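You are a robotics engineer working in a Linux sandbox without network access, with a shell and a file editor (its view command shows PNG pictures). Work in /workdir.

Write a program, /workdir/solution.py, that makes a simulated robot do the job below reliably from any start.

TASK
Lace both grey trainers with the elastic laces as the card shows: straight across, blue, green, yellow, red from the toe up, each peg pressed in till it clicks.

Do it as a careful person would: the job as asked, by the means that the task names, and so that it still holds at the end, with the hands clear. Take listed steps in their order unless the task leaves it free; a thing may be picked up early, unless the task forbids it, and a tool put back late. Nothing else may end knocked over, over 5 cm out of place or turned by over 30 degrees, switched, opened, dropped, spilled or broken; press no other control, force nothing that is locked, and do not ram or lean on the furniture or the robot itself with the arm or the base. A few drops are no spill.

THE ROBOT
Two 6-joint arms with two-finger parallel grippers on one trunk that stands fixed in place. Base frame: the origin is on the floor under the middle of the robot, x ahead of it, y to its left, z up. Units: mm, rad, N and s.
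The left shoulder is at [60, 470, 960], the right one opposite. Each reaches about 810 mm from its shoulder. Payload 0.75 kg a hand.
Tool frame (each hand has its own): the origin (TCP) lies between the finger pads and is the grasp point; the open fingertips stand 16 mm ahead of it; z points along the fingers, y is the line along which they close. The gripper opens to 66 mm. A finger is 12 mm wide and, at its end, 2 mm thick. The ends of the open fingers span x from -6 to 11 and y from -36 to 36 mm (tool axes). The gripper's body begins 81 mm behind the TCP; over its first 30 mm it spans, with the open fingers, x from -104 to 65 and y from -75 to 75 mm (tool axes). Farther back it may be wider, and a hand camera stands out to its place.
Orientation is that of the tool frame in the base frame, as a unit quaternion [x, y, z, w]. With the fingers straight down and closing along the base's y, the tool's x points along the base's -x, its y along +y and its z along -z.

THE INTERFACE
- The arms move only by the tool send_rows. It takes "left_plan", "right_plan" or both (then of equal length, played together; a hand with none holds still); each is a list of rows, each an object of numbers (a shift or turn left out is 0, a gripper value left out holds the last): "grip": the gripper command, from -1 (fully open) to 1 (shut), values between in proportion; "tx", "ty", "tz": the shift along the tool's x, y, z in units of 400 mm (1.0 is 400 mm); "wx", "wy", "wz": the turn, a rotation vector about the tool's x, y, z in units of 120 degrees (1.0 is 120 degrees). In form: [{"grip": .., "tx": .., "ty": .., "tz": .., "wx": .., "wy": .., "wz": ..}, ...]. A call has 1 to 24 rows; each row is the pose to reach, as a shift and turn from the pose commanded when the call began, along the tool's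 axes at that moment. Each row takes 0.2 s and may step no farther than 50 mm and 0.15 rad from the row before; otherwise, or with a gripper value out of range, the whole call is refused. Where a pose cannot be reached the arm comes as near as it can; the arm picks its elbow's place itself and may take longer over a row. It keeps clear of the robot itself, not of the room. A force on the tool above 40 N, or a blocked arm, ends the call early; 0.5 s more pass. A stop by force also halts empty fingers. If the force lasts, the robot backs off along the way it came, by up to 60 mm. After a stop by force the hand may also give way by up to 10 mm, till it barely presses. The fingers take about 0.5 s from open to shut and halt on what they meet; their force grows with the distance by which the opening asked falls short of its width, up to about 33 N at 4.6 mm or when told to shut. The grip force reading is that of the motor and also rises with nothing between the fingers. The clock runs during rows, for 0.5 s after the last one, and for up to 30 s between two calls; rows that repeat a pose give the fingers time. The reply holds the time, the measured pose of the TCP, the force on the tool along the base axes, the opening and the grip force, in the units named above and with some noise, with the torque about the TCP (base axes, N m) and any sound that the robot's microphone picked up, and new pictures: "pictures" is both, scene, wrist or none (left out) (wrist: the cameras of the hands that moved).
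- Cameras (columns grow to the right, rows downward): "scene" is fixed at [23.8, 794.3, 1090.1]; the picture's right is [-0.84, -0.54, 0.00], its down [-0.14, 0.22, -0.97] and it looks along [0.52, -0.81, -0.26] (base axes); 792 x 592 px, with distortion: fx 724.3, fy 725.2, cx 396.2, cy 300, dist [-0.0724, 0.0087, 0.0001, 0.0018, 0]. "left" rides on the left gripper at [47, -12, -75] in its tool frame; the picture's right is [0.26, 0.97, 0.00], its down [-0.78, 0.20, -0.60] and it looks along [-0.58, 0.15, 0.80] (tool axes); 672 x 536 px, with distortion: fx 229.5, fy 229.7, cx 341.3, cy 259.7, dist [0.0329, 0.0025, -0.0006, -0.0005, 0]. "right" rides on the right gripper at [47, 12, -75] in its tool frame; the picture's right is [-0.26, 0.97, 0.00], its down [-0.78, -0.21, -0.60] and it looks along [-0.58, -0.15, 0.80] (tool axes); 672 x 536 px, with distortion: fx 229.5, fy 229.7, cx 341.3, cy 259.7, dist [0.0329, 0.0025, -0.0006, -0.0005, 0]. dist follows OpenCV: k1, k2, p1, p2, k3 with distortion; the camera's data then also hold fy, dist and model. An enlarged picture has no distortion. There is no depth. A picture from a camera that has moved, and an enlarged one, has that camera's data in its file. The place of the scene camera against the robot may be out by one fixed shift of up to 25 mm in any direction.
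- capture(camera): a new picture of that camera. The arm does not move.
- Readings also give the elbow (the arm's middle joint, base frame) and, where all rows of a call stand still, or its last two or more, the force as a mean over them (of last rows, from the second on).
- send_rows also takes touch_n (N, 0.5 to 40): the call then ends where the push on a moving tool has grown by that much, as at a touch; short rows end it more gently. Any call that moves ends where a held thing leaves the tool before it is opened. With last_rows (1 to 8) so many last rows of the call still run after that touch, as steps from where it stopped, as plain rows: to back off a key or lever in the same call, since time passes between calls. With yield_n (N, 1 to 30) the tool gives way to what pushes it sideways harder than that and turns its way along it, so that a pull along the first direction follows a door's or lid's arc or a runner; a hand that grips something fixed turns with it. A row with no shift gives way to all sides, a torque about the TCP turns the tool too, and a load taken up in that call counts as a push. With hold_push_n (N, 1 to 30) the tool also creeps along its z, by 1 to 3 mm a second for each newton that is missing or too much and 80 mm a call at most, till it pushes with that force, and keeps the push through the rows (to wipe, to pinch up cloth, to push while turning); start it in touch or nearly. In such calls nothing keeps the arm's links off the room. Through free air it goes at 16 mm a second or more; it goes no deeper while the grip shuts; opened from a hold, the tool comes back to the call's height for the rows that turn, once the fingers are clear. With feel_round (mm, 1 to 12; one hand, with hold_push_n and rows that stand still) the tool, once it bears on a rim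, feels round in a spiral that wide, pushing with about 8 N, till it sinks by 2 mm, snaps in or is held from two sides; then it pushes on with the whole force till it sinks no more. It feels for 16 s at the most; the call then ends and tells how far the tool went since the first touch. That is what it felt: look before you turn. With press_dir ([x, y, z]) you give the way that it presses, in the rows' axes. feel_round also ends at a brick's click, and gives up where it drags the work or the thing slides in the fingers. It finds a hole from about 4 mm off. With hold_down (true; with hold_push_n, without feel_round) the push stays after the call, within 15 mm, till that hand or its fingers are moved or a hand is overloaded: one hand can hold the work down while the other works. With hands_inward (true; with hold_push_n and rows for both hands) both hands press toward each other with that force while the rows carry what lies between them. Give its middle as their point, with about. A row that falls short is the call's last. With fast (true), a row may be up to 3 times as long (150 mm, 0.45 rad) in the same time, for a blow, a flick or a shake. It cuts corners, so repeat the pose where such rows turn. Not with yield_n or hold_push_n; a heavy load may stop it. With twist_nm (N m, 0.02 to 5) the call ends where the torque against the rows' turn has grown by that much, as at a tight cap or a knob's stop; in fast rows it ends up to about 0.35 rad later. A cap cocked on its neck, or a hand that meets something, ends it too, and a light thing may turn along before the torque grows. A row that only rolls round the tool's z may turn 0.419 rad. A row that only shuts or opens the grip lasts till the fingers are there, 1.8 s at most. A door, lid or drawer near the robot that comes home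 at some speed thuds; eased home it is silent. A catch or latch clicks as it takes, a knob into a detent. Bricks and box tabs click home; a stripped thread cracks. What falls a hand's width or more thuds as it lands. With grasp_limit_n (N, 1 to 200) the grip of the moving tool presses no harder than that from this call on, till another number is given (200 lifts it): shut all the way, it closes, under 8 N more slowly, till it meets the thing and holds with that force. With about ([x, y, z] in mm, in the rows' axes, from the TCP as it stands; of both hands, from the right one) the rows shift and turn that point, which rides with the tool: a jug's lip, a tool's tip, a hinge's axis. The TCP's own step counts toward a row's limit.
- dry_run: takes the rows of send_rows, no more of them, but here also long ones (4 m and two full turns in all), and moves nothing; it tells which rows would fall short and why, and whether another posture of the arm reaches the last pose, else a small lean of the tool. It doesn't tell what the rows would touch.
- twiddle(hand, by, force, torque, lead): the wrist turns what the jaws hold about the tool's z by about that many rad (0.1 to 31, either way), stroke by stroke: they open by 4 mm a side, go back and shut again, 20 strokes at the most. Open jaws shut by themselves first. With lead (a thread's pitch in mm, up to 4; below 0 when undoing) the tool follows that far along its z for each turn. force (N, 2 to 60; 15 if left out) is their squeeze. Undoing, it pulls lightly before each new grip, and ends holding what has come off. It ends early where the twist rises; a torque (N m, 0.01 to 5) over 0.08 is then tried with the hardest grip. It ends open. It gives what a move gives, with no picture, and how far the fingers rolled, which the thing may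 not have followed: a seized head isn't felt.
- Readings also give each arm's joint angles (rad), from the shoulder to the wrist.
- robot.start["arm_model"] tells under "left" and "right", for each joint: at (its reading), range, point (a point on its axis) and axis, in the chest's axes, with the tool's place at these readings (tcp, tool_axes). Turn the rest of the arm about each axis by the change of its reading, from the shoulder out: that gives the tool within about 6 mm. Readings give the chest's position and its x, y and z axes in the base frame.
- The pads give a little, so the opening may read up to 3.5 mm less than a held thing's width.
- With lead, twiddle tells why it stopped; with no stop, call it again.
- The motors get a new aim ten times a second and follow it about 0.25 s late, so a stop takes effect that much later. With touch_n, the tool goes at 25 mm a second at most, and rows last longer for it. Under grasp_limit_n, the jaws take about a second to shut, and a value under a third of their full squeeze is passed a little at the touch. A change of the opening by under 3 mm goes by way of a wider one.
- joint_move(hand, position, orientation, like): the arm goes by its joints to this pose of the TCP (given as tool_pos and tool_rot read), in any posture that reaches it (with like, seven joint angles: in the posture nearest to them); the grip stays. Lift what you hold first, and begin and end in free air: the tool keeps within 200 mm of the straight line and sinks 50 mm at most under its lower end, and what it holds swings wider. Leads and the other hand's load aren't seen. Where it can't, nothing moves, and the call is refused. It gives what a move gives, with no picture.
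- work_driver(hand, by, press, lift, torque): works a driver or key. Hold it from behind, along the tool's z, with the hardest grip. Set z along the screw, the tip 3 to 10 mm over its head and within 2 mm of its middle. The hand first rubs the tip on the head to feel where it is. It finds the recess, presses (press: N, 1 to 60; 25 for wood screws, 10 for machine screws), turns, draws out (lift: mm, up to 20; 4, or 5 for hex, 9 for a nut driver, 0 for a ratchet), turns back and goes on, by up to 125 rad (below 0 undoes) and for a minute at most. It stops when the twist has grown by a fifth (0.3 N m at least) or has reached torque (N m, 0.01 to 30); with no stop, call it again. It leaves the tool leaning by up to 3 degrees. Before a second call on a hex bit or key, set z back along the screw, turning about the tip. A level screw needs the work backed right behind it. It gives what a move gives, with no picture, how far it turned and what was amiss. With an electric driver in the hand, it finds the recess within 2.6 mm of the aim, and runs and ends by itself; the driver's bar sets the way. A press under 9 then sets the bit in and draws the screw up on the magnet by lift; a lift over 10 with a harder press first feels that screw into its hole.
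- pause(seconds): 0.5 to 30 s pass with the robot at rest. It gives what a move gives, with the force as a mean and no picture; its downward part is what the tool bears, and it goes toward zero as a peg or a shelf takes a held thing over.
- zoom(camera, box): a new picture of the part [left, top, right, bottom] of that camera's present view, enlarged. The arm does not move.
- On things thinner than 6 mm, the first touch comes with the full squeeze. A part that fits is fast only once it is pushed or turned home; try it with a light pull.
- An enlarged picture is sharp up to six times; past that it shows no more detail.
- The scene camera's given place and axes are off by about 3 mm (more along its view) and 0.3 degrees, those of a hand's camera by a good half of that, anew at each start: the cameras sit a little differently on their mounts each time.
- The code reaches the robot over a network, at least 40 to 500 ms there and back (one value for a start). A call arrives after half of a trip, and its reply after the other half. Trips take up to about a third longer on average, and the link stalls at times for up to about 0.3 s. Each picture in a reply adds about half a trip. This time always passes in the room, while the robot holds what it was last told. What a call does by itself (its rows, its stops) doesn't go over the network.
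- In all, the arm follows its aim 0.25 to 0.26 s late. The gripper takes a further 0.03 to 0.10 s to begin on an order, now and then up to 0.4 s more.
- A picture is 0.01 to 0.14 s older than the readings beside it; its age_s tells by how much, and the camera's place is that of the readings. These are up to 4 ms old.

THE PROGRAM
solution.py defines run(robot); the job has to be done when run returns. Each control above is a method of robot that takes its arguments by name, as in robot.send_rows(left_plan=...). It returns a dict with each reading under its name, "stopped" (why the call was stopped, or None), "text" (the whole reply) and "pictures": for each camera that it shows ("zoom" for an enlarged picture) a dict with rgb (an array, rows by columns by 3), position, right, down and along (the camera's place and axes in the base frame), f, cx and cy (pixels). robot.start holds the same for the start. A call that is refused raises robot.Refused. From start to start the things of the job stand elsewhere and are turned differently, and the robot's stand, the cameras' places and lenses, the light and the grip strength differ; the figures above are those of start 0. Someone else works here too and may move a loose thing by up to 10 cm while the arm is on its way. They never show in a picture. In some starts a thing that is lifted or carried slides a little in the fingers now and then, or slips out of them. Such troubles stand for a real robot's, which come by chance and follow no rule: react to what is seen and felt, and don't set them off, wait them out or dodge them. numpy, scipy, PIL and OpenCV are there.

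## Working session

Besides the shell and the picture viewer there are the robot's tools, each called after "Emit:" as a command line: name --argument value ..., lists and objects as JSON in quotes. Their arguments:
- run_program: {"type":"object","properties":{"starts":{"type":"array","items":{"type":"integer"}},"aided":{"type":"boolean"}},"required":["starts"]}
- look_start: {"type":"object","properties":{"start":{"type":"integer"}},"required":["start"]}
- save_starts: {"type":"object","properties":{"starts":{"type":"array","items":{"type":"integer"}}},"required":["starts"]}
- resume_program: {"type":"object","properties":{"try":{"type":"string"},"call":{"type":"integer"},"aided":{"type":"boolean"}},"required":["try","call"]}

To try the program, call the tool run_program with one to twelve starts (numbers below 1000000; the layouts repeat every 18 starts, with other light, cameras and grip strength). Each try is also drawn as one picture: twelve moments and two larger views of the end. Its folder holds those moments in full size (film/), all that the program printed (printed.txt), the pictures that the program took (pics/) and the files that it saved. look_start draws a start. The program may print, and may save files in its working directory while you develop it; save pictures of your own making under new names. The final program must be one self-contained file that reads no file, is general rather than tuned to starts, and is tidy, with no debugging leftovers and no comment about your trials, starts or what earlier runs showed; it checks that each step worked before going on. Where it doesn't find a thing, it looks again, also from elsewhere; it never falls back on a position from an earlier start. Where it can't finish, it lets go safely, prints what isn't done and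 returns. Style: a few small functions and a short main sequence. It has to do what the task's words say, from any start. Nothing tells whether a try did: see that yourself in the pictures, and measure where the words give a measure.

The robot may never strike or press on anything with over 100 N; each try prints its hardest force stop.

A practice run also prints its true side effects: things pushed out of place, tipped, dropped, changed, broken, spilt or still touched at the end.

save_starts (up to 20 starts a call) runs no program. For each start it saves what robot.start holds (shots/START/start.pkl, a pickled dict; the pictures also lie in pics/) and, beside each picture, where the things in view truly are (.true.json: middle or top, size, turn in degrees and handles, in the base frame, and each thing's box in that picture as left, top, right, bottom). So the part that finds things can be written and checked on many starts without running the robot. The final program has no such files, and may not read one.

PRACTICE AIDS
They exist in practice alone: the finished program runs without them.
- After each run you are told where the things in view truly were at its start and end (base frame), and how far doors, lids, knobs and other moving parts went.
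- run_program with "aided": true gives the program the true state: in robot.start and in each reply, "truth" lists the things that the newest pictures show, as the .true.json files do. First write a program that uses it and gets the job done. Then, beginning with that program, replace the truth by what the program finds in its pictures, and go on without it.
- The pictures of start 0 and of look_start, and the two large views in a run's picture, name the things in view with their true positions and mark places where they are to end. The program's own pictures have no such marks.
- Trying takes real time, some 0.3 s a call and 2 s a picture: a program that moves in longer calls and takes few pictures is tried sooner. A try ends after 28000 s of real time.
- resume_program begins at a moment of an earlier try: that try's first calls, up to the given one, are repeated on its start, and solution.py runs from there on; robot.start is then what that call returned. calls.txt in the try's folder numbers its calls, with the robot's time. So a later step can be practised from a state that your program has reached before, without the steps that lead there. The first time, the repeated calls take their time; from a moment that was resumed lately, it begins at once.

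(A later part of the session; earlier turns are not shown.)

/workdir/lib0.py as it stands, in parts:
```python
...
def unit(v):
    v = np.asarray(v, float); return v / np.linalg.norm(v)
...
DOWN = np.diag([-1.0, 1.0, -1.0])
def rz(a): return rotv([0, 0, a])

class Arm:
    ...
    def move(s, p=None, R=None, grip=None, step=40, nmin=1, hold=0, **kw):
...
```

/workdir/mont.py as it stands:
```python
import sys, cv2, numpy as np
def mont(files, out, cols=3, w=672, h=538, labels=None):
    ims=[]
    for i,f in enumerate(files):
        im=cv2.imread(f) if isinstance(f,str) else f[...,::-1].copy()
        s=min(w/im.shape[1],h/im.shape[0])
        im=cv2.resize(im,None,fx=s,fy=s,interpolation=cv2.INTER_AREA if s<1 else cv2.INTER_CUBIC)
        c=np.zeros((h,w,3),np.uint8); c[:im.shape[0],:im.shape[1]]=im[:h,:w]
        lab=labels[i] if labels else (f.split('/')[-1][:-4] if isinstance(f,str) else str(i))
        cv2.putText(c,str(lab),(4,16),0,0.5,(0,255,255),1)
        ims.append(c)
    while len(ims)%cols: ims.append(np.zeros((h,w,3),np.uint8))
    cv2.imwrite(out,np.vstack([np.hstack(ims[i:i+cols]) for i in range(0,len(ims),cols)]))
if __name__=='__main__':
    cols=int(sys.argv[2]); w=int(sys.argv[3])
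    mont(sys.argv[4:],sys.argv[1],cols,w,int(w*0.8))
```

Emit:
run_program --starts '[0]'

```text
start 0: the program ran to its end; ended at 156 s after 130 calls; force stops 0; side effects: none; picture: runs/004_start0/film.png
truly, at the start (base frame, mm): blue elastic lace middle [446.0, 368.0, 744.0]; blue lace peg middle [440.0, 340.0, 746.0], turned 69.0 degrees; blue lace peg middle [458.0, 393.0, 746.0], turned -107.0 degrees; blue elastic lace middle [472.0, -139.0, 747.0]; blue lace peg middle [496.0, -154.0, 746.0], turned 150.0 degrees; blue lace peg middle [445.0, -137.0, 746.0], turned -9.0 degrees; green elastic lace middle [496.0, 265.0, 756.0]; green lace peg middle [512.0, 291.0, 758.0], turned -127.0 degrees; green lace peg middle [473.0, 245.0, 758.0], turned 46.0 degrees; green elastic lace middle [407.0, -194.0, 744.0]; green lace peg middle [419.0, -221.0, 746.0], turned 113.0 degrees; green lace peg middle [411.0, -164.0, 746.0], turned -96.0 degrees; yellow elastic lace middle [385.0, 328.0, 748.0]; yellow lace peg middle [378.0, 360.0, 746.0], turned -65.0 degrees; yellow lace peg middle [396.0, 298.0, 746.0], turned 99.0 degrees; yellow elastic lace middle [554.0, -94.0, 746.0]
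truly, at the end (base frame, mm): blue elastic lace middle [446.0, 368.0, 744.0]; blue lace peg middle [440.0, 340.0, 746.0], turned 69.0 degrees; blue lace peg middle [458.0, 393.0, 746.0], turned -107.0 degrees; blue elastic lace middle [472.0, -139.0, 747.0]; blue lace peg middle [496.0, -154.0, 746.0], turned 150.0 degrees; blue lace peg middle [445.0, -137.0, 746.0], turned -9.0 degrees; green elastic lace middle [496.0, 265.0, 756.0]; green lace peg middle [512.0, 291.0, 758.0], turned -127.0 degrees; green lace peg middle [473.0, 245.0, 758.0], turned 46.0 degrees; green elastic lace middle [407.0, -194.0, 744.0]; green lace peg middle [419.0, -221.0, 746.0], turned 113.0 degrees; green lace peg middle [411.0, -164.0, 746.0], turned -96.0 degrees; yellow elastic lace middle [385.0, 328.0, 748.0]; yellow lace peg middle [378.0, 360.0, 746.0], turned -65.0 degrees; yellow lace peg middle [396.0, 298.0, 746.0], turned 99.0 degrees; yellow elastic lace middle [554.0, -94.0, 746.0]
17.7  3.9] [ 165.  -61. -130.] [-3.6  2.3  0. ]
rand 120.6 [500.  142.2 883.9] [-10.7  13.2 -14.4] [ 125.  -18. -169.] [ 9.2 -5.7 -2.1]
rand 121.8 [494.8 148.7 898.6] [-15.5  12.8  -4.1] [ 166.   -7. -131.] [-7.8  5.3 -0.7]
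rand 122.9 [481.4 108.7 878.5] [-9.6 10.7  3.7] [ 153.  -20. -148.] [-7.7  6.3  0. ]
rand 124.0 [508.7 120.9 910.5] [-10.3  19.3 -10.6] [ 141.  -13. -152.] [11.1 -7.9 -0.3]
rand 125.3 [479.6 133.9 884.9] [-10.4  10.3 -13.3] [ 145.   13. -147.] [10.2 -7.6 -1.1]
rand 126.5 [523.2 145.  899.1] [-13.6  20.3  -4.3] [ 157.  -18. -151.] [-9.   6.7 -1.5]
rand 127.6 [520.7 108.3 916.7] [ -8.4  22.7 -12.8] [ 128.   -5. -153.] [ 8.8 -7.2 -1.1]
rand 129.1 [499.3 126.1 918.9] [-11.5  16.7 -12.7] [ 145.  -32. -136.] [10.5 -6.6 -0.4]
rand 130.3 [515.  121.1 914.8] [-12.4  21.6  -2.4] [ 139.  -43. -160.] [-7.5  4.5 -0.9]
rand 131.6 [480.6 125.3 875. ] [-9.9 10.4 -1.3] [ 160.  -49. -142.] [-9.   6.5 -0.9]
rand 133.1 [510.2 146.1 924.1] [-17.6  18.  -19. ] [ 130.   21. -142.] [ 0.5 -0.1 -4.6]
rand 134.8 [500.2 142.7 920.7] [-13.2  16.6 -13.1] [ 155.  -22. -134.] [ 6.8 -4.9 -1.3]
rand 136.1 [489.7 143.4 903.5] [-12.2  14.4 -12.7] [ 123.  -61. -154.] [ 9.5 -5.3 -0.8]
rand 137.4 [496.4 126.2 904.3] [-12.9  15.4  -1.2] [ 171.  -49. -112.] [-8.1  5.3  0.3]
rand 138.3 [516.2 149.8 904.2] [-15.5  18.  -14. ] [ 149.  -37. -143.] [10.9 -5.4 -1.3]
rand 139.9 [501.6 145.7 924.9] [-13.8  18.6 -14.4] [ 129.  -36. -160.] [ 9.1 -5.7 -0.2]
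rand 141.6 [512.7 127.  904.4] [-12.7  17.3  -2.1] [ 158.  -66. -129.] [-8.6  5.  -1. ]
rand 142.9 [518.1 133.2 899.2] [-13.2  17.4  -1.3] [ 141.   -7. -170.] [-8.1  5.7 -1.7]
rand 144.0 [491.4 113.8 908.7] [ -7.9  16.8 -10.9] [ 129.  -16. -151.] [ 9.7 -7.1 -0.8]
rand 145.1 [500.6 106.2 883.2] [-6.3 15.2  1.8] [ 169.  -21. -142.] [-9.1  8.6 -0.4]
rand 146.6 [486.1 132.9 875.6] [-11.5   8.  -13. ] [ 145.   -7. -138.] [10.1 -8.  -1.4]
rand 148.2 [478.7 117.3 903.7] [-11.9  12.6 -14.4] [ 149.   -5. -123.] [ 5.8 -5.  -1.9]
rand 149.5 [482.6 134.5 909.8] [-11.5  13.9 -12.8] [ 135.  -33. -162.] [ 7.7 -4.9 -0.9]
rand 151.1 [492.1 116.9 916.1] [-10.5  17.6  -0.6] [ 148.  -43. -154.] [-8.2  6.1 -0.7]
rand 152.6 [478.6 105.9 904. ] [-8.6 12.9  2.5] [ 163.  -77. -121.] [-6.2  3.9  0. ]
rand 153.9 [494.7 116.6 912.4] [-10.1  17.9  -0. ] [ 161.  -50. -145.] [-9.3  6.7 -1.3]
rand 155.2 [492.6 131.  896.3] [-11.7  13.1 -11.8] [ 127.  -25. -153.] [ 9.4 -6.6 -2.3]
rand 156.4 [517.6 146.1 894.6] [-13.4  17.3  -2.7] [ 166.  -31. -136.] [-8.6  6.  -1. ]
```

```bash
cd /workdir; sed -n 1,100p runs/004_start0/printed.txt
```

```text
arrive 1.9 [500. 130. 900.] [ 1.1  0.9 -0.2] [-4.  6. -4.] [-8.5  7.9 -0.4]
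pause 3.1 [500. 130. 900.] [ 1.5  0.6 -0.2] [-2.  6. -4.] [-6.   5.2 -0.8]
pause 5.8 [500. 130. 900.] [1.7 0.3 0. ] [-2.  4. -4.] [-5.5  3.8  0.2]
pause 16.5 [500. 130. 900.] [ 1.9  0.1 -0.8] [-2.  4. -4.] [-1.6  0.7  0.9]
ax0 17.4 [501. 130. 900.] [ 0.9  0.1 -0.9] [-2.  4. -4.] [-0.4  0.3  0.9]
ax0 18.2 [502. 130. 900.] [ 0.   0.1 -0.9] [-2.  4. -4.] [-3.7  3.1  0.1]
ax0 19.1 [503. 130. 900.] [-0.2 -0.2  0.5] [-0.  2. -4.] [-9.7  9.2 -1.7]
ax0 20.0 [504. 130. 900.] [-0.7 -0.7  0.4] [-0.  2. -4.] [-11.5   7.8  -1.6]
ax0 20.9 [506. 130. 900.] [-1.6 -1.7  0.7] [-0.  2. -2.] [-10.7   8.   -1.2]
ax0 21.8 [508. 130. 900.] [-1.6 -2.2  0.5] [-0.  2.  0.] [-11.4   8.8  -1.5]
ax0 22.7 [510. 130. 900.] [-1.1 -2.1  0.8] [-0.  2.  0.] [-11.7   9.2  -1.2]
ax0 23.6 [512. 130. 900.] [-2.3 -2.1  0.8] [-0.  4.  0.] [-10.4   8.   -1.4]
ax0 24.5 [514. 130. 900.] [-1.6 -2.1  0.6] [-0.  4.  0.] [-12.    9.5  -1.8]
ax0 25.4 [512. 130. 900.] [ 0.8 -2.3  0.4] [-0.  2.  0.] [ 5.2 -2.1  2.6]
ax0 26.2 [510. 130. 900.] [ 1.3 -1.2 -4.4] [-4.  8.  0.] [ 7.8 -5.4  1.3]
ax0 27.1 [508. 130. 900.] [ 1.6 -0.3 -8.9] [-8. 14. -2.] [10.9 -7.8  0.4]
ax0 28.0 [506. 130. 900.] [  1.2   0.8 -12.9] [-14.  20.  -2.] [ 13.2 -10.8  -0.1]
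ax0 28.9 [504. 130. 900.] [  0.7   1.1 -13.5] [-14.  20.  -2.] [ 14.  -10.5   0.3]
ax0 29.8 [502. 130. 900.] [  0.1   0.6 -12.7] [-14.  20.  -2.] [ 13.8 -10.2  -0.5]
ax0 30.7 [500. 130. 900.] [  0.5   0.4 -12.7] [-14.  20.  -2.] [ 13.5 -10.    0. ]
ax0 31.6 [498. 130. 900.] [  0.7   0.8 -13. ] [-14.  20.  -2.] [ 13.6 -10.1   0.8]
ax0 32.4 [496. 130. 900.] [  1.    1.4 -12.4] [-14.  20.  -2.] [ 12.4 -10.9  -0.1]
ax0 33.3 [494. 130. 900.] [  1.6   0.8 -13. ] [-14.  20.  -2.] [ 13.1 -10.8  -0.2]
ax0 34.2 [496. 130. 900.] [ -0.8   1.  -12.6] [-14.  20.  -2.] [ 1.2 -1.3 -2.6]
ax0 35.1 [498. 130. 900.] [-2.   0.2 -9.5] [-10.  18.  -2.] [-3.7  3.6 -2.7]
ax0 36.0 [500. 130. 900.] [-2.4 -1.2 -5.3] [-6. 10. -2.] [-7.2  4.9 -2.1]
ax1 36.9 [500. 131. 900.] [-2.2 -2.2 -4.7] [-6. 10. -2.] [ 0.3 -0.4 -0.6]
ax1 37.8 [500. 132. 900.] [-1.3 -2.2 -4.7] [-6.  8. -2.] [ 5.4 -4.7  0.4]
ax1 38.6 [500. 133. 900.] [-1.2 -3.  -4.7] [-6.  8. -2.] [ 4.8 -4.3  0.3]
ax1 39.5 [500. 134. 900.] [-1.6 -3.1 -7. ] [-6. 12. -2.] [ 8.8 -7.2  0.4]
ax1 40.4 [500. 136. 900.] [-1.3 -2.8 -8.9] [-8. 16. -2.] [11.2 -9.1  1.2]
ax1 41.3 [500. 138. 900.] [ -1.3  -2.6 -11.8] [-12.  20.  -2.] [ 13.1 -10.1   0.1]
ax1 42.3 [500. 140. 900.] [ -1.6  -2.3 -12.4] [-14.  20.  -0.] [13.1 -9.7  0.4]
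ax1 43.2 [500. 142. 900.] [ -1.7  -2.9 -12.7] [-12.  20.  -0.] [ 11.5 -10.   -0.1]
ax1 44.1 [500. 144. 900.] [ -1.7  -2.5 -12.2] [-12.  20.  -0.] [11.7 -9.1  0.4]
ax1 44.9 [500. 142. 900.] [ -1.7  -0.5 -12. ] [-12.  20.  -0.] [ 5.5 -3.6 -1.9]
ax1 45.8 [500. 140. 900.] [ -1.7   1.5 -11.7] [-12.  20.  -0.] [ 1.  -0.6 -2. ]
ax1 46.7 [500. 138. 900.] [-0.8  2.  -8. ] [-8. 14. -2.] [-4.1  3.2 -1.9]
ax1 47.6 [500. 136. 900.] [-0.4  1.8 -4.7] [-6. 10.  0.] [-6.8  5.4 -2.2]
ax1 48.5 [500. 134. 900.] [-0.5  2.1 -2.1] [-4.  8. -2.] [-8.3  7.  -1.6]
ax1 49.4 [500. 132. 900.] [-0.2  0.6  1.6] [-0.  2. -2.] [-10.1   7.8  -1.8]
ax1 50.3 [500. 130. 900.] [0.6 1.7 0.8] [-0.  2. -2.] [-10.2   7.   -2.3]
ax1 51.1 [500. 128. 900.] [0.3 0.8 0.6] [-0.  2. -2.] [-10.1   8.1  -0.9]
ax1 52.0 [500. 126. 900.] [0.1 0.5 0.9] [-0.  2. -2.] [-11.1   8.6  -1.9]
ax1 52.9 [500. 124. 900.] [0.3 1.4 0.3] [-0.  4. -2.] [-10.6   8.3  -1.3]
ax1 53.8 [500. 126. 900.] [ 0.5 -0.9  0.5] [-0.  4. -2.] [-1.9  1.   0.1]
ax1 54.7 [500. 128. 900.] [-0.2 -2.5 -2.5] [-2.  6. -2.] [ 6.4 -5.6  1.6]
ax1 55.6 [500. 130. 900.] [-1.9 -3.1 -7.3] [-8. 12. -2.] [10.  -7.8  0.3]
ax2 56.5 [500. 130. 901.] [-1.9 -3.  -8.3] [-8. 12.  0.] [ 6.4 -5.  -1.4]
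ax2 57.4 [500. 130. 902.] [-2.1 -2.8 -9.1] [-8. 12.  0.] [ 4.3 -2.8 -2.4]
ax2 58.3 [500. 130. 903.] [ -2.1  -2.7 -10. ] [-8. 12.  0.] [ 4.  -3.2 -1.8]
ax2 59.1 [500. 130. 904.] [ -2.9  -2.  -10.1] [-12.  18.  -2.] [-3.1  2.4 -2.8]
ax2 60.0 [500. 130. 906.] [ -3.2  -1.7 -11.6] [-12.  20.  -2.] [ 2.9 -2.4 -2.8]
ax2 60.9 [500. 130. 908.] [ -3.   -1.6 -11.2] [-14.  22.  -2.] [-2.8  2.  -2.2]
ax2 61.8 [500. 130. 910.] [ -3.2  -1.4 -12.7] [-14.  22.  -2.] [-1.   0.6 -2.8]
ax2 62.7 [500. 130. 912.] [ -3.   -1.  -12.7] [-14.  22.  -0.] [-1.   0.7 -3.7]
ax2 63.6 [500. 130. 914.] [ -3.1  -0.8 -13.8] [-16.  22.  -0.] [-1.7  0.7 -3.9]
ax2 64.5 [500. 130. 912.] [ -2.8  -0.9 -10.9] [-14.  20.  -0.] [-0.9  0.5 -2.7]
ax2 65.3 [500. 130. 910.] [-1.8 -2.1 -8.7] [-10.  16.  -0.] [ 6.5 -4.5 -0.6]
ax2 66.2 [500. 130. 908.] [-0.9 -2.4 -6.7] [-8. 12. -2.] [ 7.2 -6.7  1.9]
ax2 67.1 [500. 130. 906.] [-0.8 -2.5 -5.2] [-8. 10. -2.] [ 4.6 -3.6  0.3]
ax2 68.0 [500. 130. 904.] [-1.3 -2.4 -5.6] [-8. 10. -2.] [ 8.4 -6.4  1.2]
ax2 68.9 [500. 130. 902.] [-1.1 -2.3 -4. ] [-6.  8.  0.] [ 9.  -7.6  1.3]
ax2 69.8 [500. 130. 900.] [-0.6 -2.4 -3.9] [-4.  8.  0.] [ 8.5 -6.7  1.2]
ax2 70.7 [500. 130. 898.] [-0.4 -2.5 -3.2] [-4.  8. -2.] [ 7.3 -6.3  2. ]
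ax2 71.5 [500. 130. 896.] [-0.4 -2.7 -1.7] [-2.  6. -2.] [ 7.2 -5.4  1.3]
ax2 72.4 [500. 130. 894.] [-0.7 -2.1 -2.7] [-4.  6. -2.] [ 5.2 -4.7  0.9]
ax2 73.3 [500. 130. 896.] [-0.8 -2.  -4.7] [-4.  6. -2.] [ 5.  -4.   0.1]
ax2 74.2 [500. 130. 898.] [-1.2 -1.6 -6.7] [-6.  8. -2.] [ 1.8 -0.7 -1.1]
ax2 75.1 [500. 130. 900.] [-2.6 -0.8 -8.7] [-8. 14. -2.] [-3.9  2.9 -2.3]
rand 76.4 [506.8 118.5 877. ] [-2.1  1.   0.9] [-11.   6.   5.] [-10.3   7.7  -0.4]
rand 77.9 [511.5 132.2 921.8] [ -1.4   0.  -16.1] [-10.  24.   7.] [ 4.6 -3.4 -3.8]
rand 79.2 [476.7 141.5 883.8] [ -1.  -2. -12.] [-13.  14.  -1.] [11.5 -9.6 -0.6]
rand 80.4 [476.4 111.2 908.5] [0.4 1.  0.5] [2. 3. 5.] [-9.5  8.2 -2. ]
rand 82.2 [524.9 154.  909.3] [-0.4 -0.7  1.2] [ 1. -0. -1.] [-12.3   8.1  -2.9]
rand 83.5 [511.1 131.3 890.5] [-0.4  0.2  1.3] [-5.  3.  4.] [-9.8  8.1 -0.9]
rand 84.5 [492.9 133.6 891.1] [ -2.7  -1.2 -10.8] [-7. 23. -0.] [10.6 -8.5 -1. ]
rand 86.2 [486.4 136.2 879.2] [-1.5 -1.8  0.9] [-0.  2. -0.] [-10.6   9.3  -1.1]
rand 87.7 [518.8 107.9 891.8] [-2.3 -0.8  0.4] [-7.  9.  6.] [-11.2   8.2   0.1]
rand 88.8 [477.6 125.2 884.9] [ -0.    0.4 -10.2] [-12.  22.  -8.] [ 9.5 -7.7 -1.6]
rand 90.3 [508.6 115.  922.1] [-1.   0.5  1.6] [6. 4. 0.] [-9.5  8.2 -1.9]
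rand 92.0 [497.  152.7 900. ] [-0.  -2.2 -5.9] [-1.  8.  0.] [ 7.9 -5.4 -0.3]
rand 92.9 [522.4 128.  912.9] [-2.1 -1.3  0.9] [ 3.  7. -4.] [-10.6   7.1  -1.6]
rand 94.2 [511.7 140.6 921.6] [ -1.5  -1.7 -12.1] [-16.  18.  -6.] [14.4 -8.6  1.1]
rand 95.4 [523.4 105.7 918.2] [-8.6 20.2  0.5] [ 166.  -33. -133.] [ 0.6 -0.3  0.9]
rand 97.1 [519.5 146.1 899. ] [-14.2  16.9 -14.9] [ 152.  -14. -127.] [11.4 -6.6 -2.3]
rand 98.4 [488.3 131.9 897.1] [-12.   11.4 -12.1] [ 128.    8. -164.] [ 9.5 -7.9 -1.5]
rand 99.8 [476.4 141.  875.8] [-10.5   6.3  -3.4] [ 157.  -14. -149.] [ 5.1 -2.2  1.7]
rand 100.9 [478.3 147.1 878.3] [-12.7   8.5 -15.1] [ 135.  -11. -153.] [ 8.5 -4.8 -2.1]
rand 102.2 [487.9 117.1 919.4] [-12.6  20.5 -16. ] [ 112.  -39. -171.] [-0.2 -0.8 -3.6]
rand 103.5 [504.3 132.7 915.5] [-14.1  17.7  -2.1] [ 145.  -43. -151.] [-8.   5.1 -1.3]
rand 105.2 [506.3 153.  893.5] [-13.5  13.   -1.5] [ 160.  -27. -137.] [-3.8  2.3  0.4]
rand 106.9 [482.3 125.3 920.5] [-12.1  18.  -15. ] [ 146.  -41. -132.] [ 2.7 -1.8 -3.9]
rand 108.6 [475.5 123.3 878.9] [-7.2  7.8  3.5] [ 158.  -30. -158.] [0.8 0.7 2.5]
rand 109.7 [522.2 111.3 918.2] [-10.3  24.6  -0.1] [ 136.  -68. -147.] [-8.   5.9 -0.5]
rand 110.9 [523.8 143.8 890.4] [-13.1  16.9  -2.4] [ 169.  -35. -123.] [-8.7  5.3 -0.4]
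rand 112.0 [500.5 122.2 924.7] [-12.8  17.7 -10.6] [ 135.  -10. -158.] [ 8.9 -6.1 -0.3]
rand 113.8 [508.4 152.9 921.3] [-15.2  19.2  -4.4] [ 166.  -45. -137.] [-8.5  5.4 -1.1]
rand 115.1 [482.1 138.5 910.7] [-10.8  14.6 -12.6] [ 134.  -22. -143.] [ 8.2 -5.9 -1.4]
rand 116.4 [503.9 114.7 901.3] [-9.7 18.3 -0. ] [ 139.  -19. -166.] [-8.6  6.5 -0.2]
```

```bash
cd /workdir; cat > kin.py <<'EOF'
import numpy as np
from scipy.spatial.transform import Rotation as Rot
def rotv(v): return Rot.from_rotvec(v).as_matrix()
class Kin:
    def __init__(s, m, chest=(0,0,960)):
        s.at=np.array(m['at']); s.pt=np.array(m['point'])+chest; s.ax=np.array(m['axis']); s.tcp=np.array(m['tcp'])+chest
        s.T=np.array(m['tool_axes']).T
        U,_,V=np.linalg.svd(s.T); s.T=U@V
        s.J=[0,1,3,4,5,6]; s.rng=np.array(m['range'])
    def fk(s,q,jac=False):
        R=np.eye(3); t=np.zeros(3); axes=[]; pts=[]
        for j in s.J:
            a=s.ax[j]/np.linalg.norm(s.ax[j]); axes.append(R@a); pts.append(R@s.pt[j]+t)
            Q=rotv(a*(q[j]-s.at[j]))
            t=R@(s.pt[j]-Q@s.pt[j])+t; R=R@Q
        p=R@s.tcp+t
        if jac: return p,R@s.T,np.array([np.r_[np.cross(a,p-c),a] for a,c in zip(axes,pts)]).T
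        return p,R@s.T
    def ik(s,p,R,q):
        q=np.array(q,float)
        for i in range(30):
            a,A,J=s.fk(q,True)
            e=np.r_[p-a,Rot.from_matrix(R@A.T).as_rotvec()]
            d=np.linalg.solve(J,e); m=np.abs(d).max()
            q[s.J]+=d*min(1,0.3/max(m,1e-9))
            if m<1e-7: break
        return q
EOF
python3 -c "
import pickle,numpy as np
from kin import *
np.set_printoptions(suppress=True,linewidth=200)
m,log=pickle.load(open('runs/004_start0/log.pkl','rb'))
K=Kin(m['left'])
prev=None
for i,(tag,cp,cR,r) in enumerate(log[:86]):
    q=np.array(r['left_joint angles']); p=np.array(r['left_tool_pos'])
    qc=K.ik(cp,cR,q)
    fp,fR=K.fk(q)
    if prev is not None and (i<30 or i>68): print(tag,'fkerr',(fp-p).round(1),'dcmd',(1000*(qc-prev))[K.J].round(0),'err',(1000*(q-qc))[K.J].round(0))
    prev=qc
print(log[84][3]['text'])
"; sed -n 84,87p runs/004_start0/calls.txt
```

```text
pause fkerr [0.5 0.2 0.5] dcmd [ 0. -0.  0.  0. -0.  0.] err [ -4.  10. -20.   2.  14.   1.]
pause fkerr [0.3 0.5 0.3] dcmd [0. 0. 0. 0. 0. 0.] err [ -4.  10. -20.   2.  14.   1.]
pause fkerr [0.5 0.4 0.3] dcmd [ 0. -0.  0. -0. -0.  0.] err [ -4.  12. -21.   2.  12.   1.]
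ax0 fkerr [0.5 0.4 0.4] dcmd [-1.  4. -8. -0.  4. -1.] err [ -3.   8. -13.   2.   8.   2.]
ax0 fkerr [0.4 0.4 0.4] dcmd [-1.  4. -8. -0.  4. -1.] err [-2.  3. -5.  2.  4.  3.]
ax0 fkerr [0.1 0.3 0. ] dcmd [-1.  4. -8. -0.  4. -1.] err [-1.  1. -4.  2.  5.  4.]
ax0 fkerr [ 0.1  0.4 -0. ] dcmd [-1.  4. -8. -0.  4. -1.] err [ 1.  2. -4.  2.  6.  5.]
ax0 fkerr [ 0.3  0.4 -0.6] dcmd [ -2.   9. -17.  -0.   8.  -2.] err [ 3.  2. -4.  2.  5.  6.]
ax0 fkerr [-0.3 -0.1  0.3] dcmd [ -2.   9. -17.  -0.   8.  -2.] err [ 5.  2. -5.  2.  6.  6.]
ax0 fkerr [-0.  -0.2  0.1] dcmd [ -2.   9. -18.  -0.   8.  -2.] err [  4.   4. -11.   2.   8.   5.]
ax0 fkerr [0.3 0.3 0.3] dcmd [ -2.  10. -18.  -0.   9.  -2.] err [ 4. -1. -2.  2.  5.  5.]
ax0 fkerr [-0.8 -0.2 -0.6] dcmd [ -2.  10. -19.  -0.   9.  -2.] err [ 5.  3. -6.  2.  8.  4.]
ax0 fkerr [ 0.2  0.3 -0.6] dcmd [  2. -10.  19.   0.  -9.   2.] err [  1.  15. -28.   2.  15.   2.]
ax0 fkerr [0.4 0.2 0.3] dcmd [  2. -10.  18.   0.  -9.   2.] err [ -1.  23. -30.   2.  15.  -0.]
ax0 fkerr [-0.2 -0.4 -0. ] dcmd [ 2. -9. 18.  0. -8.  2.] err [ -1.  33. -31.   2.  16.  -0.]
ax0 fkerr [-0.4 -0.2  0.2] dcmd [ 2. -9. 17.  0. -8.  2.] err [ -2.  35. -23.   2.  12.  -1.]
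ax0 fkerr [-0.  -0.2  0.7] dcmd [ 2. -9. 17.  0. -8.  2.] err [ -2.  33. -18.   2.  10.  -2.]
ax0 fkerr [-0.1  0.2  0.4] dcmd [ 2. -9. 16.  0. -8.  2.] err [ -2.  29. -14.   2.   8.  -1.]
ax0 fkerr [0.1 0.1 0.2] dcmd [ 2. -9. 16.  0. -7.  2.] err [ -2.  33. -20.   2.  11.  -1.]
ax0 fkerr [-0.2 -0.2  0.2] dcmd [ 2. -8. 15.  0. -7.  2.] err [ -2.  32. -17.   2.   9.  -1.]
ax0 fkerr [ 0.3  0.2 -0.4] dcmd [ 2. -8. 15.  0. -7.  2.] err [ -4.  32. -17.   2.   9.  -1.]
ax0 fkerr [ 0.1 -0.  -0.3] dcmd [ 2. -8. 15.  0. -7.  2.] err [ -4.  36. -23.   2.  11.  -3.]
ax0 fkerr [ 0.2 -0.  -0.1] dcmd [ -2.   8. -15.  -0.   7.  -2.] err [-1. 26. -6.  2.  4. -0.]
ax0 fkerr [ 0.   0.3 -0. ] dcmd [ -2.   8. -15.  -0.   7.  -2.] err [ 1. 17. -0.  2.  4.  2.]
ax0 fkerr [ 0.2  0.3 -0. ] dcmd [ -2.   8. -15.  -0.   7.  -2.] err [ 3. 10. -1.  2.  4.  4.]
ax1 fkerr [0.2 0.1 0.2] dcmd [-1. -3.  6. -0. -3. -1.] err [ 5. 12. -8.  2.  6.  5.]
ax1 fkerr [-0.3 -0.4  0.2] dcmd [-1. -3.  6. -0. -3. -1.] err [  5.  15. -14.   2.   9.   6.]
ax1 fkerr [ 0.1  0.4 -0.1] dcmd [-1. -3.  6. -0. -3. -1.] err [  4.  19. -19.   2.  12.   7.]
ax1 fkerr [-0.  -0.1  0.1] dcmd [-1. -3.  6. -0. -3. -1.] err [  6.  22. -17.   2.  10.   7.]
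ax2 fkerr [0.2 0.  0.3] dcmd [ 0. -1. -5. -0.  6.  0.] err [ 3. 16. -2.  2.  4.  4.]
rand fkerr [-0.1 -0.2 -0.2] dcmd [-52.  59. -24. 174. -49.  50.] err [ 3. -0. -2. -5. 14. -0.]
rand fkerr [ 0.3  0.3 -0.1] dcmd [  96.  -75.   -8. -345.   55.  112.] err [-3. 25.  5. 10. -7. -5.]
rand fkerr [-0.4 -0.  -0.5] dcmd [  -6.  -23.  163.   93.  -20. -173.] err [  5.  32. -16.  -1.   6.   7.]
rand fkerr [0.3 0.3 0.2] dcmd [  18.   62. -201.   67.  116.   33.] err [-3. -2.  1.  2.  1. -6.]
rand fkerr [ 0.1  0.1 -0.2] dcmd [-116.  112. -214.    5.  119. -115.] err [  1.   3. -10.   1.   7.   0.]
rand fkerr [-0.2 -0.4  0.3] dcmd [ 18.  36.  -5.  84. -16. 188.] err [  1.   5. -15.  -1.  14.  -2.]
rand fkerr [ 0.  -0.2  0.1] dcmd [  63. -225.  419. -131. -303.  -97.] err [ 2. 24. -8.  8.  7.  1.]
rand fkerr [-0.3 -0.3 -0.1] dcmd [  -5.  126. -191.   24.  214.  -59.] err [  4.   4. -11.   3.  11.   5.]
rand fkerr [-0.5 -0.4 -0.3] dcmd [ -31.    4.  -52.  101. -159.  129.] err [  4.   7. -14.   0.  20.  -2.]
rand fkerr [ 0.4  0.4 -0.4] dcmd [   5. -181.  360.   46. -151. -168.] err [ -2.  29. -17.   1.  12.   3.]
rand fkerr [0.5 0.4 0.4] dcmd [  37.   58. -231. -165.  106.  172.] err [-3. -7.  6.  8. -1. -5.]
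rand fkerr [0.4 0.4 0.5] dcmd [-72. -20. 106.  87.  44.  27.] err [ 1. 15. -9.  4. -1.  1.]
rand fkerr [0.  0.8 0.3] dcmd [  22.  203. -425.  -34.  214.  -35.] err [ 0. -5.  6.  7.  3.  6.]
rand fkerr [ 0.3  0.1 -0.1] dcmd [ -52. -146.  254.  127. -128.  -15.] err [  3.  30. -16.  -0.  10.   9.]
rand fkerr [-0.2 -0.3  0.4] dcmd [  96.  325. -578. -170.  462. -143.] err [-55. -23.  -0. 113. -99. 119.]
rand fkerr [-0.3  0.2  0. ] dcmd [-106. -254.  518.  154. -434.  133.] err [ -50. -190.  416.  117. -321.   19.]
time_s: 95.4
left_tool_pos: [514.8, 125.9, 918.7]
left_tool_rot: [-0.018, 0.998, -0.007, -0.051]
left_contact_force: [0.6, -0.3, 0.9]
left_wrist_torque: [0.05, 0.16, -0.01]
left_grip_width: 66.1
left_grip_force: 0.1
left_joint angles: [0.623, 1.096, 0.0, 0.227, 0.077, 1.892, 0.681]
left_elbow: [298.9, 300.6, 1043.3]
left hand out of reach, approached as far as the arm can: row 2 (row 2: the arm is stretched; short by 12.0 mm and 0.105 rad)
right_tool_pos: [277.9, -76.7, 1051.5]
right_tool_rot: [-0.003, 1.0, -0.009, -0.004]
right_contact_force: [0.1, -0.6, 0.3]
right_wrist_torque: [0.01, -0.03, 0.0]
right_grip_width: 65.9
right_grip_force: 0.1
right_joint angles: [1.066, 0.335, 0.0, 1.145, 0.0, 1.682, 1.059]
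right_elbow: [135.7, -336.4, 1223.0]
left joints allow a turn about the tool's z of: [3.665, -2.269]
chest position: [0.2, -0.1, 959.8]
chest axes: [[1.0, 0.0, 0.0], [0.0, 1.0, 0.0], [0.0, 0.0, 1.0]]
84 94.2 s send_rows
85 95.4 s send_rows
86 97.1 s send_rows
87 98.4 s send_rows
```

```bash
cd /workdir; cat > cam.py <<'EOF'
import numpy as np, cv2
class Cam:
    def __init__(s, d):
        s.d=d; s.p=np.array(d['position'],float)
        R=np.array([d['right'],d['down'],d['along']],float).T
        U,_,V=np.linalg.svd(R); s.R=U@V
        s.K=np.array([[d['f'],0,d['cx']],[0,d.get('fy',d['f']),d['cy']],[0,0,1.]])
        s.dist=np.array(d.get('dist',np.zeros(5)),float)
    def proj_c(s,X):
        return cv2.projectPoints(np.asarray(X,float).reshape(-1,3),np.zeros(3),np.zeros(3),s.K,s.dist)[0].reshape(-1,2)
    def proj(s,X): return s.proj_c((np.asarray(X,float).reshape(-1,3)-s.p)@s.R)
    def ray_c(s,uv):
        x=cv2.undistortPoints(np.asarray(uv,float).reshape(-1,1,2),s.K,s.dist).reshape(-1,2)
        return np.c_[x,np.ones(len(x))]
    def ray(s,uv): return s.ray_c(uv)@s.R.T
    def on_z(s,uv,z):
        r=s.ray(uv); return s.p+r*((z-s.p[2])/r[:,2])[:,None]
EOF
python3 -c "
import pickle,json,numpy as np
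from cam import *
from scipy.spatial.transform import Rotation as Rot
np.set_printoptions(suppress=True,linewidth=200,precision=1)
for i in range(18):
    s=pickle.load(open(f'shots/{i}/start.pkl','rb'))
    out=[]
    for c in ['left','right','scene']:
        C=Cam(s['pictures'][c]); A=[];B=[]
        for t in json.load(open(f'shots/{i}/pics/000_{c}.true.json'))['things']:
            if 'box' in t and 'peg' in t['name']:
                b=t['box']; A.append(t['centre']); B.append([(b[0]+b[2])/2,(b[1]+b[3])/2])
        if len(A)<2: out.append('--'); continue
        a=np.array(A)-C.p; a/=np.linalg.norm(a,axis=1)[:,None]
        b=C.ray(B); b/=np.linalg.norm(b,axis=1)[:,None]
        r,rs=Rot.align_vectors(a,b)
        out.append(f'{c} n{len(A)} {np.degrees(r.as_rotvec())} res {np.degrees(rs/np.sqrt(len(A))):.2f}')
    print(i,' | '.join(out))
"
```

```text
0 left n8 [-1.3  0.3  2.6] res 0.24 | right n8 [ 2.8  2.9 -1.2] res 0.18 | scene n8 [-0.1 -1.2  0.7] res 0.17
1 left n7 [-0.   1.1  0.2] res 0.41 | right n4 [-0.4  0.   1.2] res 0.38 | scene n10 [-0.1 -0.7  0.3] res 0.12
2 left n5 [ 1.8  1.2 -1.4] res 0.23 | right n5 [-3.1 -2.1  2.2] res 0.30 | scene n8 [ 0.7 -1.  -0.2] res 0.14
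3 left n6 [-0.5 -0.3  3.3] res 0.19 | right n3 [ 4.8  0.  -2.3] res 0.38 | scene n8 [ 0.2 -1.  -0.3] res 0.16
4 left n7 [ 0.7 -0.2 -0.2] res 0.21 | right n7 [ 1.3 -0.5  1.2] res 0.17 | scene n9 [-0.2 -0.6 -0.1] res 0.13
5 left n7 [ 2.1 -1.5  0.3] res 0.34 | right n4 [-0.7  0.5 -4.3] res 0.14 | scene n8 [ 0.2 -1.   0.3] res 0.11
6 left n5 [-0.3 -0.5 -1.1] res 0.19 | right n8 [-1.3  2.1 -1.4] res 0.27 | scene n9 [-0.4 -1.  -0.6] res 0.28
7 left n6 [-2.6  0.4  0.7] res 0.18 | right n3 [-0.6  1.2  0.8] res 0.47 | scene n9 [ 0.1 -1.1  0. ] res 0.10
8 left n7 [-1.3  0.7 -1.5] res 0.27 | right n4 [ 1.6  1.1 -1.7] res 0.10 | scene n7 [-0.1  0.9  0.1] res 0.10
9 left n7 [0.7 0.3 1.4] res 0.38 | right n5 [-1.3 -0.7  0.4] res 0.20 | scene n8 [-0.6 -0.2 -0.1] res 0.22
10 left n7 [ 1.   0.5 -4. ] res 0.41 | right n5 [-0.6  0.7 -0.7] res 0.10 | scene n10 [-0.1  0.1 -0.1] res 0.12
11 left n6 [2.1 1.7 0.1] res 0.32 | right n6 [ 3.4  1.6 -1.7] res 0.45 | scene n9 [ 0.1  0.8 -0.3] res 0.21
12 left n7 [-1.8  0.2  0.1] res 0.17 | right n4 [-0.5 -0.  -1.1] res 0.12 | scene n8 [-0.6 -0.  -0.3] res 0.17
13 left n8 [ 0.3 -2.3  2.8] res 0.12 | right n5 [1.  0.6 0.2] res 0.09 | scene n10 [ 0.6 -0.1  0.1] res 0.16
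14 left n7 [2.1 0.4 0.4] res 0.31 | right n4 [0.3 1.8 0.3] res 0.11 | scene n8 [ 0.6  0.2 -0.1] res 0.14
15 left n6 [ 3.7 -1.4  0.6] res 0.32 | right n8 [-2.  -0.2 -0.1] res 0.27 | scene n10 [-0.8  0.2 -0.3] res 0.10
16 left n6 [-1.1 -0.1  2.4] res 0.25 | right n5 [-0.   0.1  3.6] res 0.38 | scene n8 [-0.2 -0.2 -0.1] res 0.29
17 left n7 [ 4.5 -2.5 -5.1] res 0.48 | right n7 [-0.3 -1.8  4.4] res 0.20 | scene n6 [ 0.6 -0.8  0.2] res 0.14
```

```bash
cd /workdir; cat > exp.py <<'EOF'
def run(robot):
    log = []
    rng = np.random.default_rng(1)
    for side, C in (('left', np.array([524., 145, 805])), ('right', np.array([520., -25, 805]))):
        A = Arm(robot, side); A.cR = DOWN.copy()
        K = Kin(robot.start['arm_model'][side])
        home = A.cp.copy()
        sh = np.array([60, 470 if side == 'left' else -470, 960.])
        az = np.arctan2(*(C - sh)[1::-1])
        cam_t = np.array([47, -12 if side == 'left' else 12, -75.])
        n = 0
        while n < 22:
            lean = rng.uniform(0, 0.8); laz = az + rng.uniform(-1.3, 1.3)
            R = rotv(np.array([np.sin(laz), -np.cos(laz), 0]) * lean) @ rz(az + rng.uniform(-1.6, 1.6)) @ DOWN
            d = rng.uniform(140, 260)
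            look = unit(np.array([-0.58, 0.15 if side == 'left' else -.15, 0.8]) + np.array([0.78, 0, 0.6]) * rng.uniform(0.35, 0.6) + np.array([0, rng.uniform(-.15, .15), 0]))
            p = C - R @ (cam_t + look * d)
            if p[2] < 865 or (R @ look)[2] > -0.7: continue
            q = K.ik(p, R, A.q)
            if not (np.linalg.norm(K.fk(q)[0] - p) < 0.1 and 0.45 < q[3] < 2.5 and abs(q[6]) < 2.8 and abs(q[4]) < 1.5 and 0.25 < q[5] < 2.0): continue
            n += 1
            r = A.move(p, R, pictures='wrist')
            if 'reach' in r['text']: print(r['text'])
            cam = Cam(r['pictures'][side]); uv = cam.proj(C)[0]; h = 229.5 * 75 / d + 12
            box = [int(max(0, uv[0] - h * 1.25)), int(max(0, uv[1] - h)), int(min(671, uv[0] + h * 1.25)), int(min(535, uv[1] + h))]
            z = robot.zoom(camera=side, box=box)
            log.append((side, A.cp.copy(), A.cR.copy(), r, z))
        A.move(home, DOWN)
    pickle.dump((robot.start['arm_model'], log), open('log.pkl', 'wb'))
EOF
cat lib0.py kin.py cam.py exp.py > solution.py
```

```text
(no output)
```

Emit:
run_program --starts '[0,17]'

```text
start 0: the program ran to its end; ended at 135 s after 90 calls; force stops 0; side effects: none; picture: runs/005_start0/film.png
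truly, at the start (base frame, mm): blue elastic lace middle [446.0, 368.0, 744.0]; blue lace peg middle [440.0, 340.0, 746.0], turned 69.0 degrees; blue lace peg middle [458.0, 393.0, 746.0], turned -107.0 degrees; blue elastic lace middle [472.0, -139.0, 747.0]; blue lace peg middle [496.0, -154.0, 746.0], turned 150.0 degrees; blue lace peg middle [445.0, -137.0, 746.0], turned -9.0 degrees; green elastic lace middle [496.0, 265.0, 756.0]; green lace peg middle [512.0, 291.0, 758.0], turned -127.0 degrees; green lace peg middle [473.0, 245.0, 758.0], turned 46.0 degrees; green elastic lace middle [407.0, -194.0, 744.0]; green lace peg middle [419.0, -221.0, 746.0], turned 113.0 degrees; green lace peg middle [411.0, -164.0, 746.0], turned -96.0 degrees; yellow elastic lace middle [385.0, 328.0, 748.0]; yellow lace peg middle [378.0, 360.0, 746.0], turned -65.0 degrees; yellow lace peg middle [396.0, 298.0, 746.0], turned 99.0 degrees; yellow elastic lace middle [554.0, -94.0, 746.0]
truly, at the end (base frame, mm): blue elastic lace middle [446.0, 368.0, 744.0]; blue lace peg middle [440.0, 340.0, 746.0], turned 69.0 degrees; blue lace peg middle [458.0, 393.0, 746.0], turned -107.0 degrees; blue elastic lace middle [472.0, -139.0, 747.0]; blue lace peg middle [496.0, -154.0, 746.0], turned 150.0 degrees; blue lace peg middle [445.0, -137.0, 746.0], turned -9.0 degrees; green elastic lace middle [496.0, 265.0, 756.0]; green lace peg middle [512.0, 291.0, 758.0], turned -127.0 degrees; green lace peg middle [473.0, 245.0, 758.0], turned 46.0 degrees; green elastic lace middle [407.0, -194.0, 744.0]; green lace peg middle [419.0, -221.0, 746.0], turned 113.0 degrees; green lace peg middle [411.0, -164.0, 746.0], turned -96.0 degrees; yellow elastic lace middle [385.0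, 328.0, 748.0]; yellow lace peg middle [378.0, 360.0, 746.0], turned -65.0 degrees; yellow lace peg middle [396.0, 298.0, 746.0], turned 99.0 degrees; yellow elastic lace middle [554.0, -94.0, 746.0]

start 17: the program ran to its end; ended at 145 s after 90 calls; force stops 0; side effects: none; picture: runs/005_start17/film.png
truly, at the start (base frame, mm): blue elastic lace middle [632.0, 264.0, 745.0]; blue lace peg middle [656.0, 279.0, 746.0], turned -136.0 degrees; blue lace peg middle [611.0, 244.0, 746.0], turned 31.0 degrees; blue lace peg middle [540.0, -308.0, 746.0], turned -88.0 degrees; green elastic lace middle [510.0, 199.0, 756.0]; green lace peg middle [480.0, 204.0, 758.0], turned -5.0 degrees; green lace peg middle [537.0, 205.0, 746.0], turned -169.0 degrees; green elastic lace middle [325.0, -201.0, 747.0]; green lace peg middle [324.0, -171.0, 746.0], turned -84.0 degrees; green lace peg middle [337.0, -229.0, 746.0], turned 112.0 degrees; yellow elastic lace middle [377.0, 305.0, 745.0]; yellow lace peg middle [390.0, 334.0, 746.0], turned -116.0 degrees; yellow lace peg middle [353.0, 284.0, 746.0], turned 43.0 degrees; yellow elastic lace middle [456.0, -242.0, 760.0]; yellow lace peg middle [452.0, -274.0, 758.0], turned 76.0 degrees; yellow lace peg middle [466.0, -211.0, 758.0], turned -104.0 degrees
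truly, at the end (base frame, mm): blue elastic lace middle [632.0, 264.0, 745.0]; blue lace peg middle [656.0, 279.0, 746.0], turned -136.0 degrees; blue lace peg middle [611.0, 244.0, 746.0], turned 31.0 degrees; blue lace peg middle [540.0, -308.0, 746.0], turned -88.0 degrees; green elastic lace middle [510.0, 199.0, 756.0]; green lace peg middle [480.0, 204.0, 758.0], turned -5.0 degrees; green lace peg middle [537.0, 205.0, 746.0], turned -169.0 degrees; green elastic lace middle [325.0, -201.0, 747.0]; green lace peg middle [324.0, -171.0, 746.0], turned -84.0 degrees; green lace peg middle [337.0, -229.0, 746.0], turned 112.0 degrees; yellow elastic lace middle [377.0, 305.0, 745.0]; yellow lace peg middle [390.0, 334.0, 746.0], turned -116.0 degrees; yellow lace peg middle [353.0, 284.0, 746.0], turned 43.0 degrees; yellow elastic lace middle [456.0, -242.0, 760.0]; yellow lace peg middle [452.0, -274.0, 758.0], turned 76.0 degrees; yellow lace peg middle [466.0, -211.0, 758.0], turned -104.0 degrees
```

```bash
cd /workdir; stat -c '%y %n' runs/005_start*/{log.pkl,film.png,printed.txt,solution.py}; df -h /workdir | tail -1; P=runs/005_start0/pics; python3 mont.py v/a.png 6 330 $(ls $P/*zoom.png | awk 'NR%3==1') $(ls runs/005_start17/pics/*zoom.png | awk 'NR%3==1')
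```

```text
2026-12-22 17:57:10.293285014 +0000 runs/005_start0/log.pkl
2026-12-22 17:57:20.377285496 +0000 runs/005_start17/log.pkl
1970-01-01 00:00:00.000000000 +0000 runs/005_start0/film.png
1970-01-01 00:00:00.000000000 +0000 runs/005_start17/film.png
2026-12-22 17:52:58.313519757 +0000 runs/005_start0/printed.txt
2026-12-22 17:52:58.423367020 +0000 runs/005_start17/printed.txt
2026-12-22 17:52:57.770474927 +0000 runs/005_start0/solution.py
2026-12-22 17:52:57.890638966 +0000 runs/005_start17/solution.py
/dev/vda        252G  1.8G   80G   3% /
```

View /workdir/v/a.png

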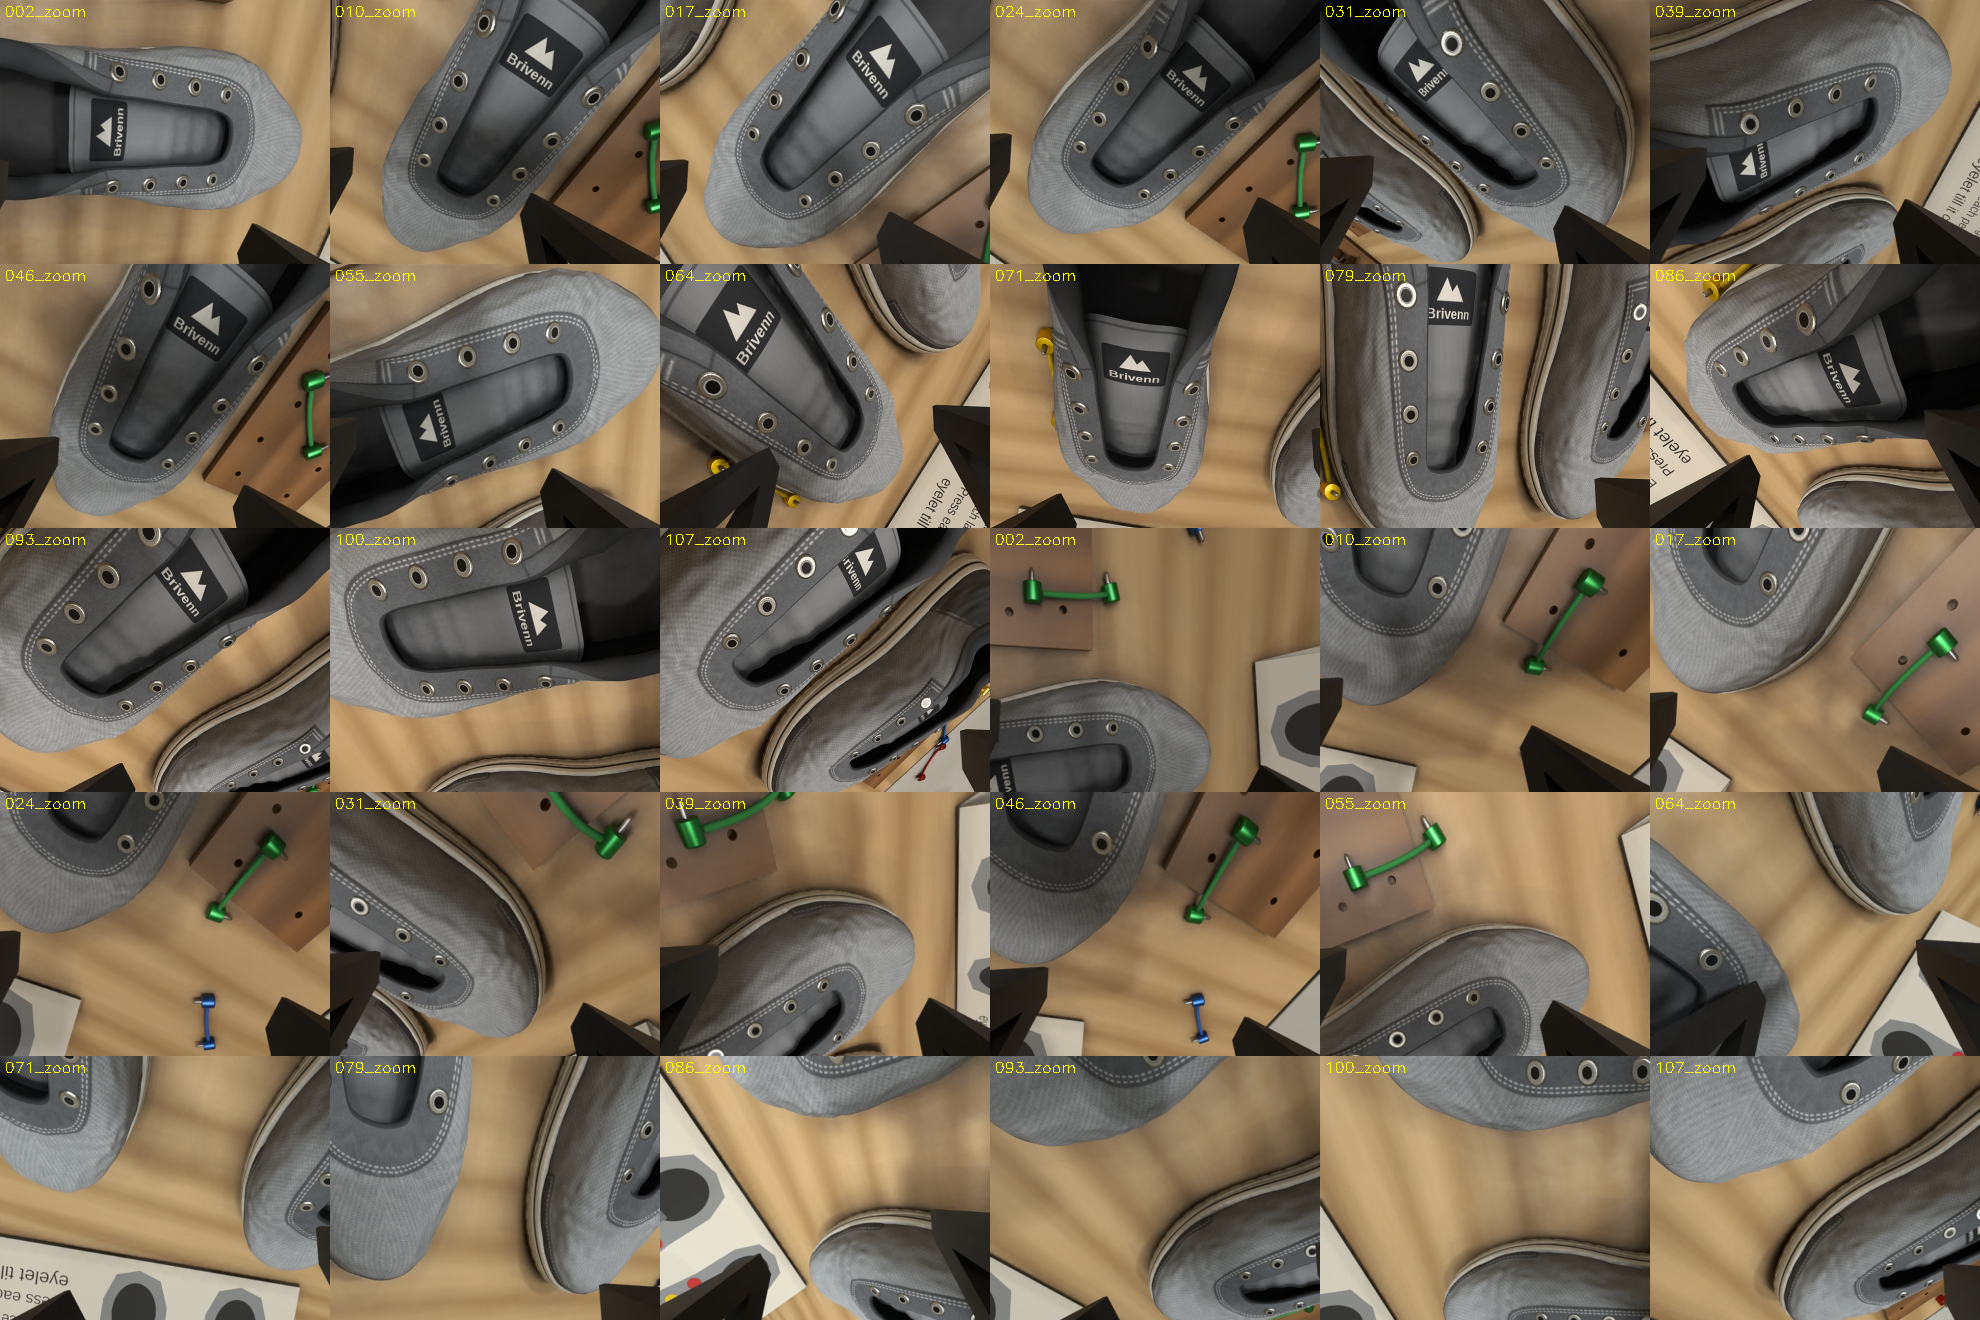

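```bash
cd /workdir; python3 -c "
import cv2,numpy as np
a=cv2.imread('runs/005_start0/pics/064_zoom.png'); b=cv2.imread('runs/005_start0/pics/100_zoom.png'); c=cv2.imread('runs/003_start0/pics/006_zoom.png')
print(a.shape,b.shape)
f=lambda im,x,y:cv2.resize(im[y-45:y+45,x-45:x+45],None,fx=4,fy=4,interpolation=cv2.INTER_CUBIC)
cv2.imwrite('v/a.png',np.vstack([np.hstack([f(a,105,248),f(a,219,325),f(a,346,114),f(b,370,48)]),np.hstack([f(b,97,125),f(b,352,318),f(c,229,148),f(c,552,124)])]))
"
```

```text
(538, 672, 3) (538, 672, 3)
```

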